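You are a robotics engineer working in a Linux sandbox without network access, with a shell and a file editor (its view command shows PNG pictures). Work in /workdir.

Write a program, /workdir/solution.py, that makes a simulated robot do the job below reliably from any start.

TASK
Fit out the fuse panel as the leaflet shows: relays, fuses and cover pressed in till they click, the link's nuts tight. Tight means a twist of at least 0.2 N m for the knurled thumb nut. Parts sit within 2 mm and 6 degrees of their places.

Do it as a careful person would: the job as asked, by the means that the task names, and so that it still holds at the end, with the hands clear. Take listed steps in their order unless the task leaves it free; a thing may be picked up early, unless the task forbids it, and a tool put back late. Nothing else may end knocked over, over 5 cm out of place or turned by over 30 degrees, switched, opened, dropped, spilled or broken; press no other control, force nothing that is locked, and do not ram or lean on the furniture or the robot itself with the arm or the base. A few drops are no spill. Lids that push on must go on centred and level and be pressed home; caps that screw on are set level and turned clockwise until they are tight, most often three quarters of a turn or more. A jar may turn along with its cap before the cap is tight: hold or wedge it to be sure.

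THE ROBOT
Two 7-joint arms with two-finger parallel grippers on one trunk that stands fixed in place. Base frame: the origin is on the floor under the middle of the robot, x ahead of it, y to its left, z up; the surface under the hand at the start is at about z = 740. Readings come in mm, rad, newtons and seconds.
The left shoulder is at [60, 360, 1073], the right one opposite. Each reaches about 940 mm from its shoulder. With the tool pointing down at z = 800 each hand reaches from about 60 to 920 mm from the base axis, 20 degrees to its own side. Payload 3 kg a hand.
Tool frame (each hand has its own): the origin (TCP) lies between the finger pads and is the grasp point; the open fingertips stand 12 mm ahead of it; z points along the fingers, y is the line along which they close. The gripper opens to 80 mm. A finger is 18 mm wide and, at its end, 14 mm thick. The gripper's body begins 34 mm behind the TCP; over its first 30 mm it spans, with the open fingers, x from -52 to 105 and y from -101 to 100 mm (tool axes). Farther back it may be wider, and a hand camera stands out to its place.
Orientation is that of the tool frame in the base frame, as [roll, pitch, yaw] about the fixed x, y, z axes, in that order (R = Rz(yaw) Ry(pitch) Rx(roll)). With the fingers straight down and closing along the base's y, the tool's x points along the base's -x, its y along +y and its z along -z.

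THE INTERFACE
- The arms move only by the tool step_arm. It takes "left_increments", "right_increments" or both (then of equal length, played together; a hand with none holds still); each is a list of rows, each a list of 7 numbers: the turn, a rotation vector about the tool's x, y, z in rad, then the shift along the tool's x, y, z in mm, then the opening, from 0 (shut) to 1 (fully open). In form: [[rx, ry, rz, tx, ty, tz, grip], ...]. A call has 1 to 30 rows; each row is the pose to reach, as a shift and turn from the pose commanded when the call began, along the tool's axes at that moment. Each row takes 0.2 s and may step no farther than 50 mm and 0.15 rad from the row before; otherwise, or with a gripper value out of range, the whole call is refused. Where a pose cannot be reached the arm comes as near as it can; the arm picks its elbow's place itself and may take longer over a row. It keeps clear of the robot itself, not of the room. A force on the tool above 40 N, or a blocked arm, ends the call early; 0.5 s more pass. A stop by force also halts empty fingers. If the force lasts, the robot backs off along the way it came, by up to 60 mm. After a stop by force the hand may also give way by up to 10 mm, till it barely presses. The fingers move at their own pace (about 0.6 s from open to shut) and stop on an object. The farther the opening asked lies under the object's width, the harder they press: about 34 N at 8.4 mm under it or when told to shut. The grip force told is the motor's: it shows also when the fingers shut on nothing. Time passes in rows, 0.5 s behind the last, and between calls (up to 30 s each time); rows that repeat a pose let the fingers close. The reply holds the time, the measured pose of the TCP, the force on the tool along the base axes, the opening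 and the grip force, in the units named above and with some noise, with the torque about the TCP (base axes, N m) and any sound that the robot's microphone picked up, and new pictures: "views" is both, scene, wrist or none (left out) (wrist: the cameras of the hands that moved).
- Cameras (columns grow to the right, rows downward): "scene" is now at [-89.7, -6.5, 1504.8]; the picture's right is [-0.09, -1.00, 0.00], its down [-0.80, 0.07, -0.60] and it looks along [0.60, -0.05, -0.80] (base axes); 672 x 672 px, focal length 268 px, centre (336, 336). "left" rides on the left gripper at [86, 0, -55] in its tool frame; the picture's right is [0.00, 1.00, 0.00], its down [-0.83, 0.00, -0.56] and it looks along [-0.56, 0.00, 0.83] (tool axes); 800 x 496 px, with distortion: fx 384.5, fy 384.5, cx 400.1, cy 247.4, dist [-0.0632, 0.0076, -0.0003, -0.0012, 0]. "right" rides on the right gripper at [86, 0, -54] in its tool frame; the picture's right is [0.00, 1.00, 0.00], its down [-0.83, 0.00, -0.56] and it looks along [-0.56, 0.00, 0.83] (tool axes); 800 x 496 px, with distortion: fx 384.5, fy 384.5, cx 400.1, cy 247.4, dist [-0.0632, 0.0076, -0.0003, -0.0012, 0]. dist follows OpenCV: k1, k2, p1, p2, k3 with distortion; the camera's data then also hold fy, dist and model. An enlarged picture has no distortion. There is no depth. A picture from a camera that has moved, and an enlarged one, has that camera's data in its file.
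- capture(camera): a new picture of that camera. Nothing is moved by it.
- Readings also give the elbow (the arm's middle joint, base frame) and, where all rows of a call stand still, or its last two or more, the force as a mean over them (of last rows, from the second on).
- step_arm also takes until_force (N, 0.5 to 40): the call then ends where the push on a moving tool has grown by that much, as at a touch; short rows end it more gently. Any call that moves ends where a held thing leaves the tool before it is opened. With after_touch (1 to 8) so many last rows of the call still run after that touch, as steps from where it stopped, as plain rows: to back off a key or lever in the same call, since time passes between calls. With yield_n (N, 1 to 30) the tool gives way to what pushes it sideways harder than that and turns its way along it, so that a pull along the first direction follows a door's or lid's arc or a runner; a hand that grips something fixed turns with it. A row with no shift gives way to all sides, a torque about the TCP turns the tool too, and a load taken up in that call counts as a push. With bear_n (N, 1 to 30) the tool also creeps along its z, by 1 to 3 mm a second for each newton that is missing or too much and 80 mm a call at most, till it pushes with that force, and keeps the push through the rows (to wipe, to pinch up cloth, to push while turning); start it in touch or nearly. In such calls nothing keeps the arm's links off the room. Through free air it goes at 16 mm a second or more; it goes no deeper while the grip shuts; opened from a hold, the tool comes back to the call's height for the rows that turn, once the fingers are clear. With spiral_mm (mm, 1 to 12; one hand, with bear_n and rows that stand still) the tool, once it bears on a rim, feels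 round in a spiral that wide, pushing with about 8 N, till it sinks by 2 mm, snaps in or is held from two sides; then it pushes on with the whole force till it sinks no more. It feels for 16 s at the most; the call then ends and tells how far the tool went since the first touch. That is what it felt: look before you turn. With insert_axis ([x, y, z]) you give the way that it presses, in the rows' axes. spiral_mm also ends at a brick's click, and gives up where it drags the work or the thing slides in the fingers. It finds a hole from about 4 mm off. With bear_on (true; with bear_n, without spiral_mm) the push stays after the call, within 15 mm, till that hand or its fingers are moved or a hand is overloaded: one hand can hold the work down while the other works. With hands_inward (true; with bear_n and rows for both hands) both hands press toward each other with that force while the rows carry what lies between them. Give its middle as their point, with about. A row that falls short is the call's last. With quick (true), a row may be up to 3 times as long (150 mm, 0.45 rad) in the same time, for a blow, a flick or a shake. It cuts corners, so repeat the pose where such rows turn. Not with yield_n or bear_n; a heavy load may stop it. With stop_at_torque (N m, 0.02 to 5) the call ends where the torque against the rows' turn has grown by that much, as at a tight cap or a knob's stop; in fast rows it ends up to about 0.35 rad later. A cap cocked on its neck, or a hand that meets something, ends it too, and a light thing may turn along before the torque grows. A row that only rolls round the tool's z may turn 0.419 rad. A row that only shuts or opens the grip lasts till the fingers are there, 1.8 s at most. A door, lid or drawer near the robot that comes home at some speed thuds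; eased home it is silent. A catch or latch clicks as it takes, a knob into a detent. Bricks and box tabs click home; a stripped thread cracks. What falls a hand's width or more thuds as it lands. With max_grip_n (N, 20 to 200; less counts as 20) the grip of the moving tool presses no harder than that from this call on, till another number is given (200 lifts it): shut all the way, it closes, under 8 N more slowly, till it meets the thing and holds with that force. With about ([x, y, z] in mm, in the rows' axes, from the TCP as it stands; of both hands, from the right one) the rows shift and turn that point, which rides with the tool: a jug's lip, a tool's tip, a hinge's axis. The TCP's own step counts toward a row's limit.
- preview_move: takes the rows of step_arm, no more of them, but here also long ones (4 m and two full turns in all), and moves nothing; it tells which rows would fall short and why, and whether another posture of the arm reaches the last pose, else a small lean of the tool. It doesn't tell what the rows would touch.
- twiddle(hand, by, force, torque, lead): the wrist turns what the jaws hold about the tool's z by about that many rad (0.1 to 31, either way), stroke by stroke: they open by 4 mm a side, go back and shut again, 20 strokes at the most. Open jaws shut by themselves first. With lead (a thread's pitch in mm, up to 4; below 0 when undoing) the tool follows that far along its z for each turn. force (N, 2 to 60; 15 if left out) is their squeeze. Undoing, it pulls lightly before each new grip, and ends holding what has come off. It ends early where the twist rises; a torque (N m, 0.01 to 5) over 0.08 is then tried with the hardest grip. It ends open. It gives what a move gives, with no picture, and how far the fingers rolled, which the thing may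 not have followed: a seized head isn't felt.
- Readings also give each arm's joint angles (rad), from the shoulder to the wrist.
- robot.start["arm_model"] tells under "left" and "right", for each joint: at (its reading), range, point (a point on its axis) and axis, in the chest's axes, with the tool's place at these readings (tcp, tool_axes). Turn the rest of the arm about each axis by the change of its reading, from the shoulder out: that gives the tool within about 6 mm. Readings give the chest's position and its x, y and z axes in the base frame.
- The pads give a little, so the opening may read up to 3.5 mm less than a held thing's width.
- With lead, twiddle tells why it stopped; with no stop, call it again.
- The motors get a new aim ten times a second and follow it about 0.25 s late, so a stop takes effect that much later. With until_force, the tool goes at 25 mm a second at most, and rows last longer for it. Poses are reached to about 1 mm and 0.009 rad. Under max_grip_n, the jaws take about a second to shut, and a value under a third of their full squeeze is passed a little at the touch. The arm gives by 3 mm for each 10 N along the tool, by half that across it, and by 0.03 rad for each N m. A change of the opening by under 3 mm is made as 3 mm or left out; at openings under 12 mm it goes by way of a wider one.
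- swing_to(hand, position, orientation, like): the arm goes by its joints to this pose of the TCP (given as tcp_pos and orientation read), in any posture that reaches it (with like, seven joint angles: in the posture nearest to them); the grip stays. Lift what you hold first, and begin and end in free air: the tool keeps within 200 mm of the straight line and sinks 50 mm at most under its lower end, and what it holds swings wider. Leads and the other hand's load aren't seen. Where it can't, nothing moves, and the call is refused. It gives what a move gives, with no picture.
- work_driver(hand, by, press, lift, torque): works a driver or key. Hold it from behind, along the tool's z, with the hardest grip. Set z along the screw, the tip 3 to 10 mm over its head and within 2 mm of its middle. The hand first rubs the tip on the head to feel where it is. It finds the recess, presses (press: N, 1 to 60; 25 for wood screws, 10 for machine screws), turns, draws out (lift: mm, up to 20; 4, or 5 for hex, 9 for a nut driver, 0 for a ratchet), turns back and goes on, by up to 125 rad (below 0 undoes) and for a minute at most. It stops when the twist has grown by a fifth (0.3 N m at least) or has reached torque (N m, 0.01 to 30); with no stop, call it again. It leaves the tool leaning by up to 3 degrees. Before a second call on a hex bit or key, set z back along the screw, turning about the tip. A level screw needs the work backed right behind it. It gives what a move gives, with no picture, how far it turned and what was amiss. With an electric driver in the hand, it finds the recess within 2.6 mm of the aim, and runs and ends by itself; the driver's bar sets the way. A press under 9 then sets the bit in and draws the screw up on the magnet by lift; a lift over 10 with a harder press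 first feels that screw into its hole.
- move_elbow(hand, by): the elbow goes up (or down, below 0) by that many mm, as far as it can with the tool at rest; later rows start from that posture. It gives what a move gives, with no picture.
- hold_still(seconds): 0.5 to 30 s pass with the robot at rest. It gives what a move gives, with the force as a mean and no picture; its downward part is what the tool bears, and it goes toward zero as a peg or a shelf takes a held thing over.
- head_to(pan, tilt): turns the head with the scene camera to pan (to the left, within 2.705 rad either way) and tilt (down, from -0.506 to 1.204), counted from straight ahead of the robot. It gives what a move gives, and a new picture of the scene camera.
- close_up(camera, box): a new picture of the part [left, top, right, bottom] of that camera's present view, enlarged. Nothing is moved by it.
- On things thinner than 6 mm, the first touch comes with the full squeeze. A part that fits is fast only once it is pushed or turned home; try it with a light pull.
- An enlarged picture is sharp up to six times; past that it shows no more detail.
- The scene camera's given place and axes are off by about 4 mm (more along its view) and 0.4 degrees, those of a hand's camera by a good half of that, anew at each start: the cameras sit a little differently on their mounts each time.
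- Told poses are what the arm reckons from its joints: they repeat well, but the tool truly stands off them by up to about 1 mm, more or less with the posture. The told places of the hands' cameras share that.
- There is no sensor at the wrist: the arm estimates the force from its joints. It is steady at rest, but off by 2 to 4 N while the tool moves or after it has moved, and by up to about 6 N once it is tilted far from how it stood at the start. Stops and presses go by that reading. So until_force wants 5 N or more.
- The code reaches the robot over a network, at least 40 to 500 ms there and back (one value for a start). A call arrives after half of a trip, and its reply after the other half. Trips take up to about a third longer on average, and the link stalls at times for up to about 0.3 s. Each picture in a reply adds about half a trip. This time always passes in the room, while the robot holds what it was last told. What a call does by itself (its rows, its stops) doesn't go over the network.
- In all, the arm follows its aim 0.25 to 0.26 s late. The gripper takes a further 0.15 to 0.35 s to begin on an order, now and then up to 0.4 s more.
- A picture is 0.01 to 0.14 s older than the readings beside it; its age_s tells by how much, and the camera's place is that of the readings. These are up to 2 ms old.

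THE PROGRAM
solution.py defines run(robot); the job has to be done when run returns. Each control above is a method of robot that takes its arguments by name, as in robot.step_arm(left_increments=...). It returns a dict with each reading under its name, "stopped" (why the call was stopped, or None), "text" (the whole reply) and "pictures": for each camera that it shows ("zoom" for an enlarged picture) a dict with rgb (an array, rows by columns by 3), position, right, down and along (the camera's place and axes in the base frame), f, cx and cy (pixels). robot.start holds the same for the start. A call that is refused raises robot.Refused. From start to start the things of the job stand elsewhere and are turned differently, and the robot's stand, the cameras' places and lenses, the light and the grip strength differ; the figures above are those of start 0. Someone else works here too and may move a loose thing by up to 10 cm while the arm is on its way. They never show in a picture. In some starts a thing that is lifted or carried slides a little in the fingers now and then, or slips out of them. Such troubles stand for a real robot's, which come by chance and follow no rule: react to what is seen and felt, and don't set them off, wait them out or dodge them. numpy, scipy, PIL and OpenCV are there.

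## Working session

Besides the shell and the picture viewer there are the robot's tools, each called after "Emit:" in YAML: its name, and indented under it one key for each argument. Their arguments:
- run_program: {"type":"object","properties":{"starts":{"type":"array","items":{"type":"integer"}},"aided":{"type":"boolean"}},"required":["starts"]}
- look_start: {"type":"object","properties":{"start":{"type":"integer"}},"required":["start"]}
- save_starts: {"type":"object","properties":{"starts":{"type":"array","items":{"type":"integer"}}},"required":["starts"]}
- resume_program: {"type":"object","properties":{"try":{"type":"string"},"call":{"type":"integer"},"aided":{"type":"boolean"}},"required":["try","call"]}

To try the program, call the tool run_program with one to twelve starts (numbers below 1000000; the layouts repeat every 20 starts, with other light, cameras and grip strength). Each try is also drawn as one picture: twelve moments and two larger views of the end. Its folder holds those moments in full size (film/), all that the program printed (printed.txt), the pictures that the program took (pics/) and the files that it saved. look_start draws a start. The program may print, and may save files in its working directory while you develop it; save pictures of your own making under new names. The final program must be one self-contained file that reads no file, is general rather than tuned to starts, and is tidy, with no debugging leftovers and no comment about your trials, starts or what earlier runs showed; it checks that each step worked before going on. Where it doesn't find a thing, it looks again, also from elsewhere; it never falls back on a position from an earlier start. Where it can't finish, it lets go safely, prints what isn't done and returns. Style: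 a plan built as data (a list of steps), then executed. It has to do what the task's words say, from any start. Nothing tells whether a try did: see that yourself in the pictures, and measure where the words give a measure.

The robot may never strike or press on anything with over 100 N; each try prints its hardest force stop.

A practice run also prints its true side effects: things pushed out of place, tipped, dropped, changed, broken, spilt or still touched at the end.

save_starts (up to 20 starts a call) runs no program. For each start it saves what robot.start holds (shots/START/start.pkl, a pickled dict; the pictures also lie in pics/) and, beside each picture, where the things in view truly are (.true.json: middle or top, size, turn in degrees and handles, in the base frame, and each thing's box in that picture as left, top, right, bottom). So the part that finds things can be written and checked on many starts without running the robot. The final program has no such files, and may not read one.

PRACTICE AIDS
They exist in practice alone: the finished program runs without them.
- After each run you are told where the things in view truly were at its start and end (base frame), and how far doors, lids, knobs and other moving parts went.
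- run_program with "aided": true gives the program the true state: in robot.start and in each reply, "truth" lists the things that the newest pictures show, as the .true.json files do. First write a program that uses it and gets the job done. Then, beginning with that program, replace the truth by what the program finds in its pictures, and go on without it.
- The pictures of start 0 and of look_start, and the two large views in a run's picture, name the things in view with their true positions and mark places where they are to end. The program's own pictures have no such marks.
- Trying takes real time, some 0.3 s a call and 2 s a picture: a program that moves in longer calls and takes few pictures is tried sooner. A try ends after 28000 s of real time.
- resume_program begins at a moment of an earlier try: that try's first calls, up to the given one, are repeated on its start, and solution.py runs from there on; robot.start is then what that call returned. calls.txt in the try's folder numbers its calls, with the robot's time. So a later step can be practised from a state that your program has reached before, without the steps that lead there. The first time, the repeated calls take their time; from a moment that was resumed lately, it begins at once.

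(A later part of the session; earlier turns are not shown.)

Emit:
run_program:
  starts: [0,1,2,3,4,5,6,7,8,9]
  aided: true

```text
start 0: the program ran to its end; ended at 51 s after 37 calls; force stops 0; side effects: none; picture: runs/015_start0/film.png
truly, at the start (base frame, mm): copper battery link middle [517.0, -287.0, 752.0], turned -106.0 degrees; black plug-in relay middle [742.0, 30.0, 752.0], turned 131.0 degrees; blue plug-in relay middle [505.0, 130.0, 758.0], turned -51.0 degrees; grey plug-in relay middle [716.0, 177.0, 758.0], turned -164.0 degrees; green blade fuse middle [642.0, 65.0, 750.0], turned -95.0 degrees; yellow blade fuse middle [497.0, 194.0, 750.0], turned 180.0 degrees; red blade fuse middle [620.0, 203.0, 764.0], turned -90.0 degrees; yellow blade fuse middle [655.0, 130.0, 750.0], turned 63.0 degrees; orange blade fuse middle [550.0, 153.0, 764.0], turned -90.0 degrees; green blade fuse middle [643.0, 236.0, 750.0], turned 101.0 degrees; knurled thumb nut middle [494.0, -423.0, 757.0], turned -173.0 degrees; knurled thumb nut middle [591.0, -319.0, 757.0], turned 115.0 degrees; clear fuse cover middle [689.0, -405.0, 761.0], turned -53.0 degrees; fuse rack board middle [610.0, 153.0, 750.0], turned -90.0 degrees; fuse panel plate middle [630.0, -90.0, 755.0], turned -90.0 degrees; link parts board middle [600.0, -376.0, 743.0], turned -89.0 degrees
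truly, at the end (base frame, mm): copper battery link middle [517.0, -287.0, 752.0], turned -106.0 degrees; black plug-in relay middle [742.0, 30.0, 752.0], turned 131.0 degrees; blue plug-in relay middle [505.0, 130.0, 758.0], turned -51.0 degrees; grey plug-in relay middle [716.0, 177.0, 758.0], turned -164.0 degrees; green blade fuse middle [642.0, 65.0, 750.0], turned -95.0 degrees; yellow blade fuse middle [497.0, 194.0, 750.0], turned 180.0 degrees; red blade fuse middle [620.0, 203.0, 764.0], turned -90.0 degrees; yellow blade fuse middle [655.0, 130.0, 750.0], turned 63.0 degrees; orange blade fuse middle [550.0, 153.0, 764.0], turned -90.0 degrees; green blade fuse middle [643.0, 236.0, 750.0], turned 101.0 degrees; knurled thumb nut middle [494.0, -423.0, 757.0], turned -173.0 degrees; knurled thumb nut middle [591.0, -319.0, 757.0], turned 115.0 degrees; clear fuse cover middle [689.0, -405.0, 761.0], turned -53.0 degrees; fuse panel plate middle [630.0, -90.0, 755.0], turned -90.0 degrees; fuse panel leaflet middle [888.0, -142.0, 873.0], turned -90.0 degrees; fuse rack board middle [610.0, 153.0, 750.0], turned -90.0 degrees
[(0.72, array([612.5, -92.5]), np.float64(0.0)), (0.42, array([ 355., -235.]), np.float64(-0.08)), (0.39, array([612.5, -40. ]), np.float64(-0.08))]

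start 1: the program ran to its end; ended at 53 s after 38 calls; force stops 0; side effects: none; picture: runs/015_start1/film.png
truly, at the start (base frame, mm): copper battery link middle [567.0, -443.0, 752.0], turned 171.0 degrees; black plug-in relay middle [794.0, 53.0, 752.0], turned 100.0 degrees; blue plug-in relay middle [688.0, 110.0, 758.0], turned 4.0 degrees; grey plug-in relay middle [792.0, 116.0, 752.0], turned 26.0 degrees; green blade fuse middle [695.0, 154.0, 750.0], turned 105.0 degrees; yellow blade fuse middle [557.0, 196.0, 750.0], turned 163.0 degrees; red blade fuse middle [653.0, 225.0, 764.0], turned -86.0 degrees; yellow blade fuse middle [572.0, 144.0, 750.0], turned -163.0 degrees; orange blade fuse middle [586.0, 170.0, 764.0], turned -86.0 degrees; green blade fuse middle [605.0, 96.0, 750.0], turned -81.0 degrees; knurled thumb nut middle [543.0, -271.0, 751.0], turned 49.0 degrees; knurled thumb nut middle [664.0, -225.0, 755.0], turned -31.0 degrees; clear fuse cover middle [791.0, -389.0, 759.0], turned -78.0 degrees; fuse rack board middle [646.0, 174.0, 750.0], turned -86.0 degrees; link parts board middle [660.0, -345.0, 743.0], turned -90.0 degrees; fuse panel plate middle [680.0, -90.0, 755.0], turned -90.0 degrees
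truly, at the end (base frame, mm): copper battery link middle [567.0, -443.0, 752.0], turned 171.0 degrees; black plug-in relay middle [794.0, 53.0, 752.0], turned 100.0 degrees; blue plug-in relay middle [688.0, 110.0, 758.0], turned 4.0 degrees; grey plug-in relay middle [792.0, 116.0, 752.0], turned 26.0 degrees; green blade fuse middle [695.0, 154.0, 750.0], turned 105.0 degrees; yellow blade fuse middle [557.0, 196.0, 750.0], turned 163.0 degrees; red blade fuse middle [653.0, 225.0, 764.0], turned -86.0 degrees; yellow blade fuse middle [572.0, 144.0, 750.0], turned -163.0 degrees; orange blade fuse middle [586.0, 170.0, 764.0], turned -86.0 degrees; green blade fuse middle [605.0, 96.0, 750.0], turned -81.0 degrees; knurled thumb nut middle [543.0, -271.0, 751.0], turned 49.0 degrees; knurled thumb nut middle [664.0, -225.0, 755.0], turned -31.0 degrees; clear fuse cover middle [791.0, -389.0, 759.0], turned -78.0 degrees; fuse panel plate middle [680.0, -90.0, 755.0], turned -90.0 degrees; fuse panel leaflet middle [940.0, -90.0, 873.0], turned -90.0 degrees; fuse rack board middle [646.0, 174.0, 750.0], turned -86.0 degrees
[(0.72, array([672.5, -87.5]), np.float64(-0.04)), (0.41, array([ 675. , -137.5]), np.float64(0.0)), (0.4, array([ 345. , -312.5]), np.float64(0.12))]

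start 2: the program ran to its end; ended at 41 s after 36 calls; force stops 0; side effects: none; picture: runs/015_start2/film.png
truly, at the start (base frame, mm): copper battery link middle [483.0, -285.0, 752.0], turned -116.0 degrees; black plug-in relay middle [692.0, 188.0, 752.0], turned 112.0 degrees; blue plug-in relay middle [622.0, 262.0, 753.0], turned -48.0 degrees; grey plug-in relay middle [692.0, 27.0, 752.0], turned 79.0 degrees; green blade fuse middle [571.0, 64.0, 750.0], turned -90.0 degrees; yellow blade fuse middle [449.0, 235.0, 750.0], turned 169.0 degrees; red blade fuse middle [570.0, 203.0, 764.0], turned -90.0 degrees; yellow blade fuse middle [560.0, 125.0, 750.0], turned 3.0 degrees; orange blade fuse middle [515.0, 235.0, 750.0], turned 94.0 degrees; green blade fuse middle [512.0, 77.0, 750.0], turned -97.0 degrees; knurled thumb nut middle [456.0, -400.0, 757.0], turned -110.0 degrees; knurled thumb nut middle [573.0, -401.0, 757.0], turned 62.0 degrees; clear fuse cover middle [638.0, -295.0, 761.0], turned 172.0 degrees; fuse rack board middle [560.0, 153.0, 750.0], turned -90.0 degrees; link parts board middle [564.0, -365.0, 743.0], turned -88.0 degrees; blue workshop t-shirt middle [728.0, 407.0, 784.0], its own corners (two of the hem, then the upper outer ends) [[822.0, 416.0, 744.0], [718.0, 388.0, 742.0], [809.0, 536.0, 752.0], [797.0, 348.0, 741.0]], the middle of its top edge [618.0, 440.0, 744.0], 12% lying open
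truly, at the end (base frame, mm): copper battery link middle [483.0, -285.0, 752.0], turned -116.0 degrees; black plug-in relay middle [692.0, 188.0, 752.0], turned 112.0 degrees; blue plug-in relay middle [622.0, 262.0, 753.0], turned -48.0 degrees; grey plug-in relay middle [692.0, 27.0, 752.0], turned 79.0 degrees; green blade fuse middle [571.0, 64.0, 750.0], turned -90.0 degrees; yellow blade fuse middle [449.0, 235.0, 750.0], turned 169.0 degrees; red blade fuse middle [570.0, 203.0, 764.0], turned -90.0 degrees; yellow blade fuse middle [560.0, 125.0, 750.0], turned 3.0 degrees; orange blade fuse middle [515.0, 235.0, 750.0], turned 94.0 degrees; green blade fuse middle [512.0, 77.0, 750.0], turned -97.0 degrees; knurled thumb nut middle [456.0, -400.0, 757.0], turned -110.0 degrees; knurled thumb nut middle [573.0, -401.0, 757.0], turned 62.0 degrees; clear fuse cover middle [638.0, -295.0, 761.0], turned 172.0 degrees; fuse panel plate middle [580.0, -90.0, 755.0], turned -90.0 degrees; fuse panel leaflet middle [836.0, -99.0, 873.0], turned -89.0 degrees; fuse rack board middle [560.0, 153.0, 750.0], turned -90.0 degrees
[(0.75, array([582.5, -95. ]), np.float64(-0.04)), (0.41, array([582.5, -42.5]), np.float64(-0.08)), (0.4, array([ 587.5, -147.5]), np.float64(0.04))]

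start 3: the program ran to its end; ended at 44 s after 37 calls; force stops 0; side effects: none; picture: runs/015_start3/film.png
truly, at the start (base frame, mm): copper battery link middle [546.0, -334.0, 752.0], turned -147.0 degrees; black plug-in relay middle [789.0, 162.0, 752.0], turned 91.0 degrees; blue plug-in relay middle [543.0, 74.0, 758.0], turned 17.0 degrees; grey plug-in relay middle [751.0, 110.0, 752.0], turned -13.0 degrees; green blade fuse middle [547.0, 253.0, 747.0], turned 90.0 degrees; yellow blade fuse middle [473.0, 233.0, 744.0], turned 30.0 degrees; red blade fuse middle [620.0, 203.0, 764.0], turned -90.0 degrees; yellow blade fuse middle [503.0, 138.0, 750.0], turned -174.0 degrees; orange blade fuse middle [550.0, 153.0, 764.0], turned -90.0 degrees; green blade fuse middle [624.0, 262.0, 744.0], turned 106.0 degrees; knurled thumb nut middle [638.0, -245.0, 751.0], turned -23.0 degrees; knurled thumb nut middle [524.0, -438.0, 751.0], turned -91.0 degrees; clear fuse cover middle [797.0, -399.0, 759.0], turned 132.0 degrees; fuse rack board middle [610.0, 153.0, 750.0], turned -90.0 degrees; link parts board middle [647.0, -347.0, 743.0], turned -89.0 degrees; blue workshop t-shirt middle [778.0, 407.0, 784.0], its own corners (two of the hem, then the upper outer ends) [[872.0, 416.0, 744.0], [768.0, 388.0, 742.0], [859.0, 536.0, 752.0], [847.0, 348.0, 741.0]], the middle of its top edge [668.0, 440.0, 744.0], 12% lying open
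truly, at the end (base frame, mm): copper battery link middle [546.0, -334.0, 752.0], turned -147.0 degrees; black plug-in relay middle [789.0, 162.0, 752.0], turned 91.0 degrees; blue plug-in relay middle [543.0, 74.0, 758.0], turned 17.0 degrees; grey plug-in relay middle [751.0, 110.0, 752.0], turned -13.0 degrees; green blade fuse middle [547.0, 253.0, 747.0], turned 90.0 degrees; yellow blade fuse middle [473.0, 233.0, 744.0], turned 30.0 degrees; red blade fuse middle [620.0, 203.0, 764.0], turned -90.0 degrees; yellow blade fuse middle [503.0, 138.0, 750.0], turned -174.0 degrees; orange blade fuse middle [550.0, 153.0, 764.0], turned -90.0 degrees; green blade fuse middle [624.0, 262.0, 744.0], turned 106.0 degrees; knurled thumb nut middle [524.0, -438.0, 751.0], turned -91.0 degrees; clear fuse cover middle [797.0, -399.0, 759.0], turned 132.0 degrees; fuse panel plate middle [630.0, -90.0, 755.0], turned -90.0 degrees; link parts board middle [647.0, -347.0, 743.0], turned -89.0 degrees; fuse panel leaflet middle [890.0, -90.0, 873.0], turned -90.0 degrees; fuse rack board middle [610.0, 153.0, 750.0], turned -90.0 degrees
[(0.75, array([630., -90.]), np.float64(0.0)), (0.42, array([ 635. , -142.5]), np.float64(0.04)), (0.41, array([630., -35.]), np.float64(-0.12))]

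start 4: the program crashed; ended at 2 s after 1 calls; force stops 0; side effects: none; picture: runs/015_start4/film.png
truly, at the start (base frame, mm): copper battery link middle [477.0, -398.0, 752.0], turned -14.0 degrees; black plug-in relay middle [578.0, 6.0, 755.0], turned 85.0 degrees; blue plug-in relay middle [610.0, 204.0, 755.0], turned -107.0 degrees; grey plug-in relay middle [705.0, 115.0, 752.0], turned -161.0 degrees; green blade fuse middle [520.0, 31.0, 750.0], turned -138.0 degrees; yellow blade fuse middle [397.0, 187.0, 750.0], turned 174.0 degrees; red blade fuse middle [520.0, 153.0, 764.0], turned -90.0 degrees; yellow blade fuse middle [411.0, 35.0, 750.0], turned 174.0 degrees; orange blade fuse middle [450.0, 103.0, 764.0], turned -90.0 degrees; green blade fuse middle [453.0, 16.0, 750.0], turned -90.0 degrees; knurled thumb nut middle [421.0, -456.0, 757.0], turned 76.0 degrees; knurled thumb nut middle [393.0, -246.0, 751.0], turned 170.0 degrees; clear fuse cover middle [608.0, -441.0, 760.0], turned 20.0 degrees; fuse rack board middle [510.0, 103.0, 750.0], turned -90.0 degrees; blue workshop t-shirt middle [678.0, 357.0, 784.0], its own corners (two of the hem, then the upper outer ends) [[772.0, 366.0, 744.0], [668.0, 338.0, 742.0], [759.0, 486.0, 752.0], [747.0, 298.0, 741.0]], the middle of its top edge [568.0, 390.0, 744.0], 12% lying open; link parts board middle [494.0, -405.0, 743.0], turned -95.0 degrees
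truly, at the end (base frame, mm): copper battery link middle [477.0, -398.0, 752.0], turned -14.0 degrees; black plug-in relay middle [578.0, 6.0, 755.0], turned 85.0 degrees; blue plug-in relay middle [610.0, 204.0, 755.0], turned -107.0 degrees; grey plug-in relay middle [705.0, 115.0, 752.0], turned -161.0 degrees; green blade fuse middle [520.0, 31.0, 750.0], turned -138.0 degrees; yellow blade fuse middle [397.0, 187.0, 750.0], turned 174.0 degrees; red blade fuse middle [520.0, 153.0, 764.0], turned -90.0 degrees; yellow blade fuse middle [411.0, 35.0, 750.0], turned 174.0 degrees; orange blade fuse middle [450.0, 103.0, 764.0], turned -90.0 degrees; green blade fuse middle [453.0, 16.0, 750.0], turned -90.0 degrees; knurled thumb nut middle [421.0, -456.0, 757.0], turned 76.0 degrees; knurled thumb nut middle [393.0, -246.0, 751.0], turned 170.0 degrees; clear fuse cover middle [608.0, -441.0, 760.0], turned 20.0 degrees; link parts board middle [494.0, -405.0, 743.0], turned -95.0 degrees; blue workshop t-shirt middle [678.0, 357.0, 784.0], its own corners (two of the hem, then the upper outer ends) [[772.0, 366.0, 744.0], [668.0, 338.0, 742.0], [759.0, 486.0, 752.0], [747.0, 298.0, 741.0]], the middle of its top edge [568.0, 390.0, 744.0], 12% lying open; fuse rack board middle [510.0, 103.0, 750.0], turned -90.0 degrees
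Traceback (most recent call last):
  File "solution.py", line 1033, in run
    arm.park()
    ~~~~~~~~^^
  File "solution.py", line 924, in park
    self.travel(self.parking)
    ~~~~~~~~~~~^^^^^^^^^^^^^^
  File "solution.py", line 920, in travel
    raise Setback(f'the {self.name} arm finds no clear way')
<run_path>.Setback: the right arm finds no clear way

start 5: the program ran to its end; ended at 41 s after 38 calls; force stops 0; side effects: none; picture: runs/015_start5/film.png
truly, at the start (base frame, mm): copper battery link middle [591.0, -307.0, 752.0], turned -9.0 degrees; black plug-in relay middle [856.0, 109.0, 752.0], turned 72.0 degrees; blue plug-in relay middle [631.0, 260.0, 752.0], turned 75.0 degrees; grey plug-in relay middle [884.0, 179.0, 752.0], turned 70.0 degrees; green blade fuse middle [721.0, 64.0, 746.0], turned -90.0 degrees; yellow blade fuse middle [607.0, 207.0, 750.0], turned 166.0 degrees; red blade fuse middle [720.0, 203.0, 764.0], turned -90.0 degrees; yellow blade fuse middle [697.0, 124.0, 750.0], turned -165.0 degrees; orange blade fuse middle [650.0, 153.0, 764.0], turned -90.0 degrees; green blade fuse middle [763.0, 57.0, 748.0], turned -90.0 degrees; knurled thumb nut middle [645.0, -371.0, 757.0], turned 82.0 degrees; knurled thumb nut middle [590.0, -425.0, 757.0], turned -77.0 degrees; clear fuse cover middle [814.0, -404.0, 760.0], turned 15.0 degrees; fuse rack board middle [710.0, 153.0, 750.0], turned -90.0 degrees; link parts board middle [690.0, -363.0, 743.0], turned -81.0 degrees; fuse panel plate middle [730.0, -90.0, 755.0], turned -90.0 degrees
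truly, at the end (base frame, mm): copper battery link middle [591.0, -307.0, 752.0], turned -9.0 degrees; black plug-in relay middle [856.0, 109.0, 752.0], turned 72.0 degrees; blue plug-in relay middle [631.0, 260.0, 752.0], turned 75.0 degrees; grey plug-in relay middle [884.0, 179.0, 752.0], turned 70.0 degrees; green blade fuse middle [721.0, 64.0, 746.0], turned -90.0 degrees; yellow blade fuse middle [607.0, 207.0, 750.0], turned 166.0 degrees; red blade fuse middle [720.0, 203.0, 764.0], turned -90.0 degrees; yellow blade fuse middle [697.0, 124.0, 750.0], turned -165.0 degrees; orange blade fuse middle [650.0, 153.0, 764.0], turned -90.0 degrees; green blade fuse middle [763.0, 57.0, 748.0], turned -90.0 degrees; knurled thumb nut middle [645.0, -371.0, 757.0], turned 82.0 degrees; knurled thumb nut middle [590.0, -425.0, 757.0], turned -77.0 degrees; clear fuse cover middle [814.0, -404.0, 760.0], turned 15.0 degrees; fuse panel plate middle [730.0, -90.0, 755.0], turned -90.0 degrees; fuse panel leaflet middle [990.0, -90.0, 873.0], turned -90.0 degrees; fuse rack board middle [710.0, 153.0, 750.0], turned -90.0 degrees
[(0.67, array([720. , -87.5]), np.float64(-0.04)), (0.36, array([720. , -32.5]), np.float64(-0.12)), (0.36, array([ 387.5, -330. ]), np.float64(0.44))]

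start 6: the program crashed; ended at 2 s after 1 calls; force stops 0; side effects: none; picture: runs/015_start6/film.png
truly, at the start (base frame, mm): copper battery link middle [524.0, -471.0, 752.0], turned 163.0 degrees; black plug-in relay middle [688.0, -57.0, 766.0], turned -90.0 degrees; blue plug-in relay middle [490.0, -56.0, 755.0], turned -1.0 degrees; grey plug-in relay middle [777.0, 6.0, 752.0], turned 66.0 degrees; green blade fuse middle [534.0, 104.0, 747.0], turned 90.0 degrees; yellow blade fuse middle [513.0, 49.0, 750.0], turned 84.0 degrees; red blade fuse middle [620.0, 53.0, 764.0], turned -90.0 degrees; yellow blade fuse middle [620.0, -47.0, 764.0], turned -90.0 degrees; orange blade fuse middle [508.0, 14.0, 750.0], turned 160.0 degrees; green blade fuse middle [641.0, -88.0, 746.0], turned -88.0 degrees; knurled thumb nut middle [580.0, -373.0, 756.0], turned 174.0 degrees; knurled thumb nut middle [462.0, -581.0, 751.0], turned 84.0 degrees; clear fuse cover middle [728.0, -538.0, 760.0], turned -172.0 degrees; link parts board middle [610.0, -495.0, 743.0], turned -90.0 degrees; fuse rack board middle [610.0, 3.0, 750.0], turned -90.0 degrees; fuse panel plate middle [630.0, -240.0, 755.0], turned -90.0 degrees
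truly, at the end (base frame, mm): copper battery link middle [524.0, -471.0, 752.0], turned 163.0 degrees; black plug-in relay middle [688.0, -57.0, 766.0], turned -90.0 degrees; blue plug-in relay middle [490.0, -56.0, 755.0], turned -1.0 degrees; grey plug-in relay middle [777.0, 6.0, 752.0], turned 66.0 degrees; green blade fuse middle [534.0, 104.0, 747.0], turned 90.0 degrees; yellow blade fuse middle [513.0, 49.0, 750.0], turned 84.0 degrees; red blade fuse middle [620.0, 53.0, 764.0], turned -90.0 degrees; yellow blade fuse middle [620.0, -47.0, 764.0], turned -90.0 degrees; orange blade fuse middle [508.0, 14.0, 750.0], turned 160.0 degrees; green blade fuse middle [641.0, -88.0, 746.0], turned -88.0 degrees; knurled thumb nut middle [580.0, -373.0, 756.0], turned 174.0 degrees; knurled thumb nut middle [462.0, -581.0, 751.0], turned 84.0 degrees; clear fuse cover middle [728.0, -538.0, 760.0], turned -172.0 degrees; link parts board middle [610.0, -495.0, 743.0], turned -90.0 degrees; fuse panel plate middle [630.0, -240.0, 755.0], turned -90.0 degrees; blue workshop t-shirt middle [778.0, 257.0, 784.0], its own corners (two of the hem, then the upper outer ends) [[872.0, 266.0, 744.0], [768.0, 238.0, 742.0], [859.0, 386.0, 752.0], [847.0, 198.0, 741.0]], the middle of its top edge [668.0, 290.0, 744.0], 12% lying open
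Traceback (most recent call last):
  File "solution.py", line 1033, in run
    arm.park()
    ~~~~~~~~^^
  File "solution.py", line 924, in park
    self.travel(self.parking)
    ~~~~~~~~~~~^^^^^^^^^^^^^^
  File "solution.py", line 920, in travel
    raise Setback(f'the {self.name} arm finds no clear way')
<run_path>.Setback: the right arm finds no clear way

start 7: the program ran to its end; ended at 55 s after 38 calls; force stops 0; side effects: none; picture: runs/015_start7/film.png
truly, at the start (base frame, mm): copper battery link middle [735.0, -283.0, 752.0], turned 140.0 degrees; black plug-in relay middle [851.0, 74.0, 752.0], turned -31.0 degrees; blue plug-in relay middle [782.0, 201.0, 766.0], turned -92.0 degrees; grey plug-in relay middle [853.0, 192.0, 752.0], turned 64.0 degrees; green blade fuse middle [632.0, 60.0, 750.0], turned -92.0 degrees; yellow blade fuse middle [644.0, 196.0, 764.0], turned -92.0 degrees; red blade fuse middle [714.0, 193.0, 764.0], turned -92.0 degrees; yellow blade fuse middle [742.0, 86.0, 750.0], turned 75.0 degrees; orange blade fuse middle [603.0, 200.0, 750.0], turned 172.0 degrees; green blade fuse middle [624.0, 120.0, 750.0], turned -82.0 degrees; knurled thumb nut middle [599.0, -307.0, 757.0], turned -105.0 degrees; knurled thumb nut middle [637.0, -384.0, 757.0], turned 80.0 degrees; clear fuse cover middle [774.0, -406.0, 761.0], turned -106.0 degrees; link parts board middle [704.0, -366.0, 743.0], turned -81.0 degrees; fuse rack board middle [702.0, 144.0, 750.0], turned -92.0 degrees; fuse panel plate middle [730.0, -90.0, 755.0], turned -90.0 degrees
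truly, at the end (base frame, mm): copper battery link middle [735.0, -283.0, 752.0], turned 140.0 degrees; black plug-in relay middle [851.0, 74.0, 752.0], turned -31.0 degrees; blue plug-in relay middle [782.0, 201.0, 766.0], turned -92.0 degrees; grey plug-in relay middle [853.0, 192.0, 752.0], turned 64.0 degrees; green blade fuse middle [632.0, 60.0, 750.0], turned -92.0 degrees; yellow blade fuse middle [644.0, 196.0, 764.0], turned -92.0 degrees; red blade fuse middle [714.0, 193.0, 764.0], turned -92.0 degrees; yellow blade fuse middle [742.0, 86.0, 750.0], turned 75.0 degrees; orange blade fuse middle [603.0, 200.0, 750.0], turned 172.0 degrees; green blade fuse middle [624.0, 120.0, 750.0], turned -82.0 degrees; knurled thumb nut middle [599.0, -307.0, 757.0], turned -105.0 degrees; knurled thumb nut middle [637.0, -384.0, 757.0], turned 80.0 degrees; clear fuse cover middle [774.0, -406.0, 761.0], turned -106.0 degrees; fuse panel plate middle [730.0, -90.0, 755.0], turned -90.0 degrees; fuse panel leaflet middle [993.0, -32.0, 873.0], turned -89.0 degrees; fuse rack board middle [702.0, 144.0, 750.0], turned -92.0 degrees
[(0.74, array([732.5, -90. ]), np.float64(-0.04)), (0.4, array([732.5, -35. ]), np.float64(-0.12)), (0.38, array([ 737.5, -142.5]), np.float64(0.04))]

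start 8: the program ran to its end; ended at 44 s after 36 calls; force stops 0; side effects: none; picture: runs/015_start8/film.png
truly, at the start (base frame, mm): copper battery link middle [440.0, -354.0, 750.0], turned 14.0 degrees; black plug-in relay middle [682.0, 77.0, 754.0], turned 105.0 degrees; blue plug-in relay middle [427.0, 145.0, 753.0], turned 48.0 degrees; grey plug-in relay middle [703.0, 166.0, 752.0], turned -66.0 degrees; green blade fuse middle [604.0, 133.0, 750.0], turned -165.0 degrees; yellow blade fuse middle [491.0, 243.0, 749.0], turned 91.0 degrees; red blade fuse middle [570.0, 203.0, 764.0], turned -90.0 degrees; yellow blade fuse middle [562.0, 63.0, 750.0], turned -89.0 degrees; orange blade fuse middle [516.0, 175.0, 750.0], turned 178.0 degrees; green blade fuse middle [537.0, 104.0, 750.0], turned 63.0 degrees; knurled thumb nut middle [492.0, -415.0, 757.0], turned -118.0 degrees; knurled thumb nut middle [573.0, -403.0, 757.0], turned 137.0 degrees; clear fuse cover middle [693.0, -402.0, 759.0], turned 146.0 degrees; link parts board middle [560.0, -345.0, 743.0], turned -90.0 degrees; fuse rack board middle [560.0, 153.0, 750.0], turned -90.0 degrees; fuse panel plate middle [580.0, -90.0, 755.0], turned -90.0 degrees
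truly, at the end (base frame, mm): copper battery link middle [440.0, -354.0, 750.0], turned 14.0 degrees; black plug-in relay middle [682.0, 77.0, 754.0], turned 105.0 degrees; blue plug-in relay middle [427.0, 145.0, 753.0], turned 48.0 degrees; grey plug-in relay middle [703.0, 166.0, 752.0], turned -66.0 degrees; green blade fuse middle [604.0, 133.0, 750.0], turned -165.0 degrees; yellow blade fuse middle [491.0, 243.0, 749.0], turned 91.0 degrees; red blade fuse middle [570.0, 203.0, 764.0], turned -90.0 degrees; yellow blade fuse middle [562.0, 63.0, 750.0], turned -89.0 degrees; orange blade fuse middle [516.0, 175.0, 750.0], turned 178.0 degrees; green blade fuse middle [537.0, 104.0, 750.0], turned 63.0 degrees; knurled thumb nut middle [492.0, -415.0, 757.0], turned -118.0 degrees; knurled thumb nut middle [573.0, -403.0, 757.0], turned 137.0 degrees; clear fuse cover middle [693.0, -402.0, 759.0], turned 146.0 degrees; fuse panel plate middle [580.0, -90.0, 755.0], turned -90.0 degrees; fuse panel leaflet middle [836.0, -81.0, 873.0], turned -91.0 degrees; link parts board middle [560.0, -345.0, 743.0], turned -90.0 degrees
[(0.75, array([580. , -87.5]), np.float64(0.0)), (0.41, array([577.5, -35. ]), np.float64(-0.08)), (0.4, array([ 582.5, -137.5]), np.float64(0.04))]

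start 9: the program ran to its end; ended at 51 s after 36 calls; force stops 0; side effects: none; picture: runs/015_start9/film.png
truly, at the start (base frame, mm): copper battery link middle [597.0, -279.0, 752.0], turned -4.0 degrees; black plug-in relay middle [841.0, 101.0, 753.0], turned -108.0 degrees; blue plug-in relay middle [788.0, 213.0, 766.0], turned -90.0 degrees; grey plug-in relay middle [846.0, 27.0, 752.0], turned 96.0 degrees; green blade fuse middle [743.0, 135.0, 750.0], turned -68.0 degrees; yellow blade fuse middle [650.0, 203.0, 764.0], turned -90.0 degrees; red blade fuse middle [720.0, 203.0, 764.0], turned -90.0 degrees; yellow blade fuse middle [641.0, 68.0, 751.0], turned -90.0 degrees; orange blade fuse middle [604.0, 146.0, 750.0], turned -171.0 degrees; green blade fuse middle [593.0, 104.0, 746.0], turned 180.0 degrees; knurled thumb nut middle [595.0, -416.0, 757.0], turned -65.0 degrees; knurled thumb nut middle [738.0, -224.0, 755.0], turned -28.0 degrees; clear fuse cover middle [838.0, -377.0, 759.0], turned 26.0 degrees; fuse rack board middle [710.0, 153.0, 750.0], turned -90.0 degrees; link parts board middle [700.0, -340.0, 743.0], turned -92.0 degrees; fuse panel plate middle [730.0, -90.0, 755.0], turned -90.0 degrees
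truly, at the end (base frame, mm): copper battery link middle [597.0, -279.0, 752.0], turned -4.0 degrees; black plug-in relay middle [841.0, 101.0, 753.0], turned -108.0 degrees; blue plug-in relay middle [788.0, 213.0, 766.0], turned -90.0 degrees; grey plug-in relay middle [846.0, 27.0, 752.0], turned 96.0 degrees; green blade fuse middle [743.0, 135.0, 750.0], turned -68.0 degrees; yellow blade fuse middle [650.0, 203.0, 764.0], turned -90.0 degrees; red blade fuse middle [720.0, 203.0, 764.0], turned -90.0 degrees; yellow blade fuse middle [641.0, 68.0, 751.0], turned -90.0 degrees; orange blade fuse middle [604.0, 146.0, 750.0], turned -171.0 degrees; green blade fuse middle [593.0, 104.0, 746.0], turned 180.0 degrees; knurled thumb nut middle [595.0, -416.0, 757.0], turned -65.0 degrees; knurled thumb nut middle [738.0, -224.0, 755.0], turned -28.0 degrees; clear fuse cover middle [838.0, -377.0, 759.0], turned 26.0 degrees; fuse panel plate middle [730.0, -90.0, 755.0], turned -90.0 degrees; fuse panel leaflet middle [985.0, -66.0, 873.0], turned -90.0 degrees; fuse rack board middle [710.0, 153.0, 750.0], turned -90.0 degrees
[(0.72, array([722.5, -82.5]), np.float64(0.0)), (0.41, array([ 725. , -132.5]), np.float64(0.04)), (0.4, array([ 380. , -322.5]), np.float64(0.36))]
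```

```bash
cd /workdir && ls -la . src runs | head -100 && wc -l src/*.py *.py
```

```text
.:
total 184
drwxr-xr-x  8 agent agent  4096 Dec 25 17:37 .
drwxr-xr-x 22 root  root   4096 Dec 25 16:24 ..
-rw-r--r--  1 agent agent  2128 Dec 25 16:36 base.py
-rw-r--r--  1 agent agent  1270 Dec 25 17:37 dbg.py
-rw-r--r--  1 agent agent  3678 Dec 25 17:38 dev_survey.py
-rw-r--r--  1 agent agent  2007 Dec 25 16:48 e1.py
-rw-r--r--  1 agent agent  2773 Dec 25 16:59 e2.py
-rw-r--r--  1 agent agent   273 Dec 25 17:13 e3.py
-rw-r--r--  1 agent agent  1876 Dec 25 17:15 e4.py
-rw-r--r--  1 agent agent   726 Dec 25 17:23 e5.py
-rw-r--r--  1 agent agent  1073 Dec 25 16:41 m1.pkl
-rw-r--r--  1 agent agent  1435 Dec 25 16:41 m1.py
-rw-r--r--  1 agent agent  1920 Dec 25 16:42 m2.pkl
-rw-r--r--  1 agent agent  2302 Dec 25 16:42 m2.py
-rw-r--r--  1 agent agent  2994 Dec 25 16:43 m3.pkl
-rw-r--r--  1 agent agent  2338 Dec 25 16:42 m3.py
-rw-r--r--  1 agent agent  5145 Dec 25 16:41 meas.py
drwxr-xr-x  2 agent agent  4096 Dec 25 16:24 pics
drwxr-xr-x 27 agent agent  4096 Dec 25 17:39 runs
-rw-r--r--  1 agent agent   935 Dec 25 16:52 sheet.py
drwxr-xr-x 22 agent agent  4096 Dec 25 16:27 shots
-rw-r--r--  1 agent agent 50877 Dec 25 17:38 solution.py
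drwxr-xr-x  2 agent agent  4096 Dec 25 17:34 src
drwxr-xr-x  3 agent agent  4096 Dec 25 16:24 start0
-rw-r--r--  1 agent agent   667 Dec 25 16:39 t1.py
-rw-r--r--  1 agent agent  2129 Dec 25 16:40 t2.py
-rw-r--r--  1 agent agent   892 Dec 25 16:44 t3.py
-rw-r--r--  1 agent agent  1127 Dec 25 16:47 t4.py
-rw-r--r--  1 agent agent   836 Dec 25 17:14 truth.py
drwxr-xr-x  2 agent agent  4096 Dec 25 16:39 v
-rw-r--r--  1 agent agent  1805 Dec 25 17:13 xlib.py

runs:
total 108
drwxr-xr-x 27 agent agent 4096 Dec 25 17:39 .
drwxr-xr-x  8 agent agent 4096 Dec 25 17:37 ..
drwxr-xr-x  4 agent agent 4096 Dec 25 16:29 002_start0
drwxr-xr-x  4 agent agent 4096 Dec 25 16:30 003_start0
drwxr-xr-x  4 agent agent 4096 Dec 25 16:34 004_start0
drwxr-xr-x  4 agent agent 4096 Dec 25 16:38 005_start0
drwxr-xr-x  4 agent agent 4096 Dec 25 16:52 006_start0
drwxr-xr-x  4 agent agent 4096 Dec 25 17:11 007_start0
drwxr-xr-x  4 agent agent 4096 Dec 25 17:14 008_start0
drwxr-xr-x  4 agent agent 4096 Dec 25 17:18 009_start16
drwxr-xr-x  4 agent agent 4096 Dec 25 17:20 010_start16
drwxr-xr-x  4 agent agent 4096 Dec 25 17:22 011_start16
drwxr-xr-x  4 agent agent 4096 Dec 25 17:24 012_start16
drwxr-xr-x  4 agent agent 4096 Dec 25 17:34 013_start0
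drwxr-xr-x  4 agent agent 4096 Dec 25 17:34 013_start15
drwxr-xr-x  4 agent agent 4096 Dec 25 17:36 014_start0
drwxr-xr-x  4 agent agent 4096 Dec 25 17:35 014_start15
drwxr-xr-x  4 agent agent 4096 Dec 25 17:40 015_start0
drwxr-xr-x  4 agent agent 4096 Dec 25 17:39 015_start1
drwxr-xr-x  4 agent agent 4096 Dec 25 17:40 015_start2
drwxr-xr-x  4 agent agent 4096 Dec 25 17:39 015_start3
drwxr-xr-x  4 agent agent 4096 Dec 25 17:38 015_start4
drwxr-xr-x  4 agent agent 4096 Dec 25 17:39 015_start5
drwxr-xr-x  4 agent agent 4096 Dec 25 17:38 015_start6
drwxr-xr-x  4 agent agent 4096 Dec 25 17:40 015_start7
drwxr-xr-x  4 agent agent 4096 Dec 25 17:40 015_start8
drwxr-xr-x  4 agent agent 4096 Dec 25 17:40 015_start9

src:
total 68
drwxr-xr-x 2 agent agent  4096 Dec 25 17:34 .
drwxr-xr-x 8 agent agent  4096 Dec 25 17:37 ..
-rw-r--r-- 1 agent agent  5899 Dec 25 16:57 a_math.py
-rw-r--r-- 1 agent agent  8548 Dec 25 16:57 b_shapes.py
-rw-r--r-- 1 agent agent 14614 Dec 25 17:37 c_vision.py
-rw-r--r-- 1 agent agent  5804 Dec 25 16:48 d_chain.py
-rw-r--r-- 1 agent agent 12334 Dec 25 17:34 e_arms.py
   160 src/a_math.py
   181 src/b_shapes.py
   283 src/c_vision.py
   111 src/d_chain.py
   249 src/e_arms.py
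    36 base.py
    18 dbg.py
    69 dev_survey.py
    41 e1.py
    43 e2.py
     6 e3.py
    28 e4.py
    16 e5.py
    21 m1.py
    41 m2.py
    38 m3.py
    94 meas.py
    15 sheet.py
  1053 solution.py
    16 t1.py
    28 t2.py
    16 t3.py
    19 t4.py
    19 truth.py
    23 xlib.py
  2624 total
```

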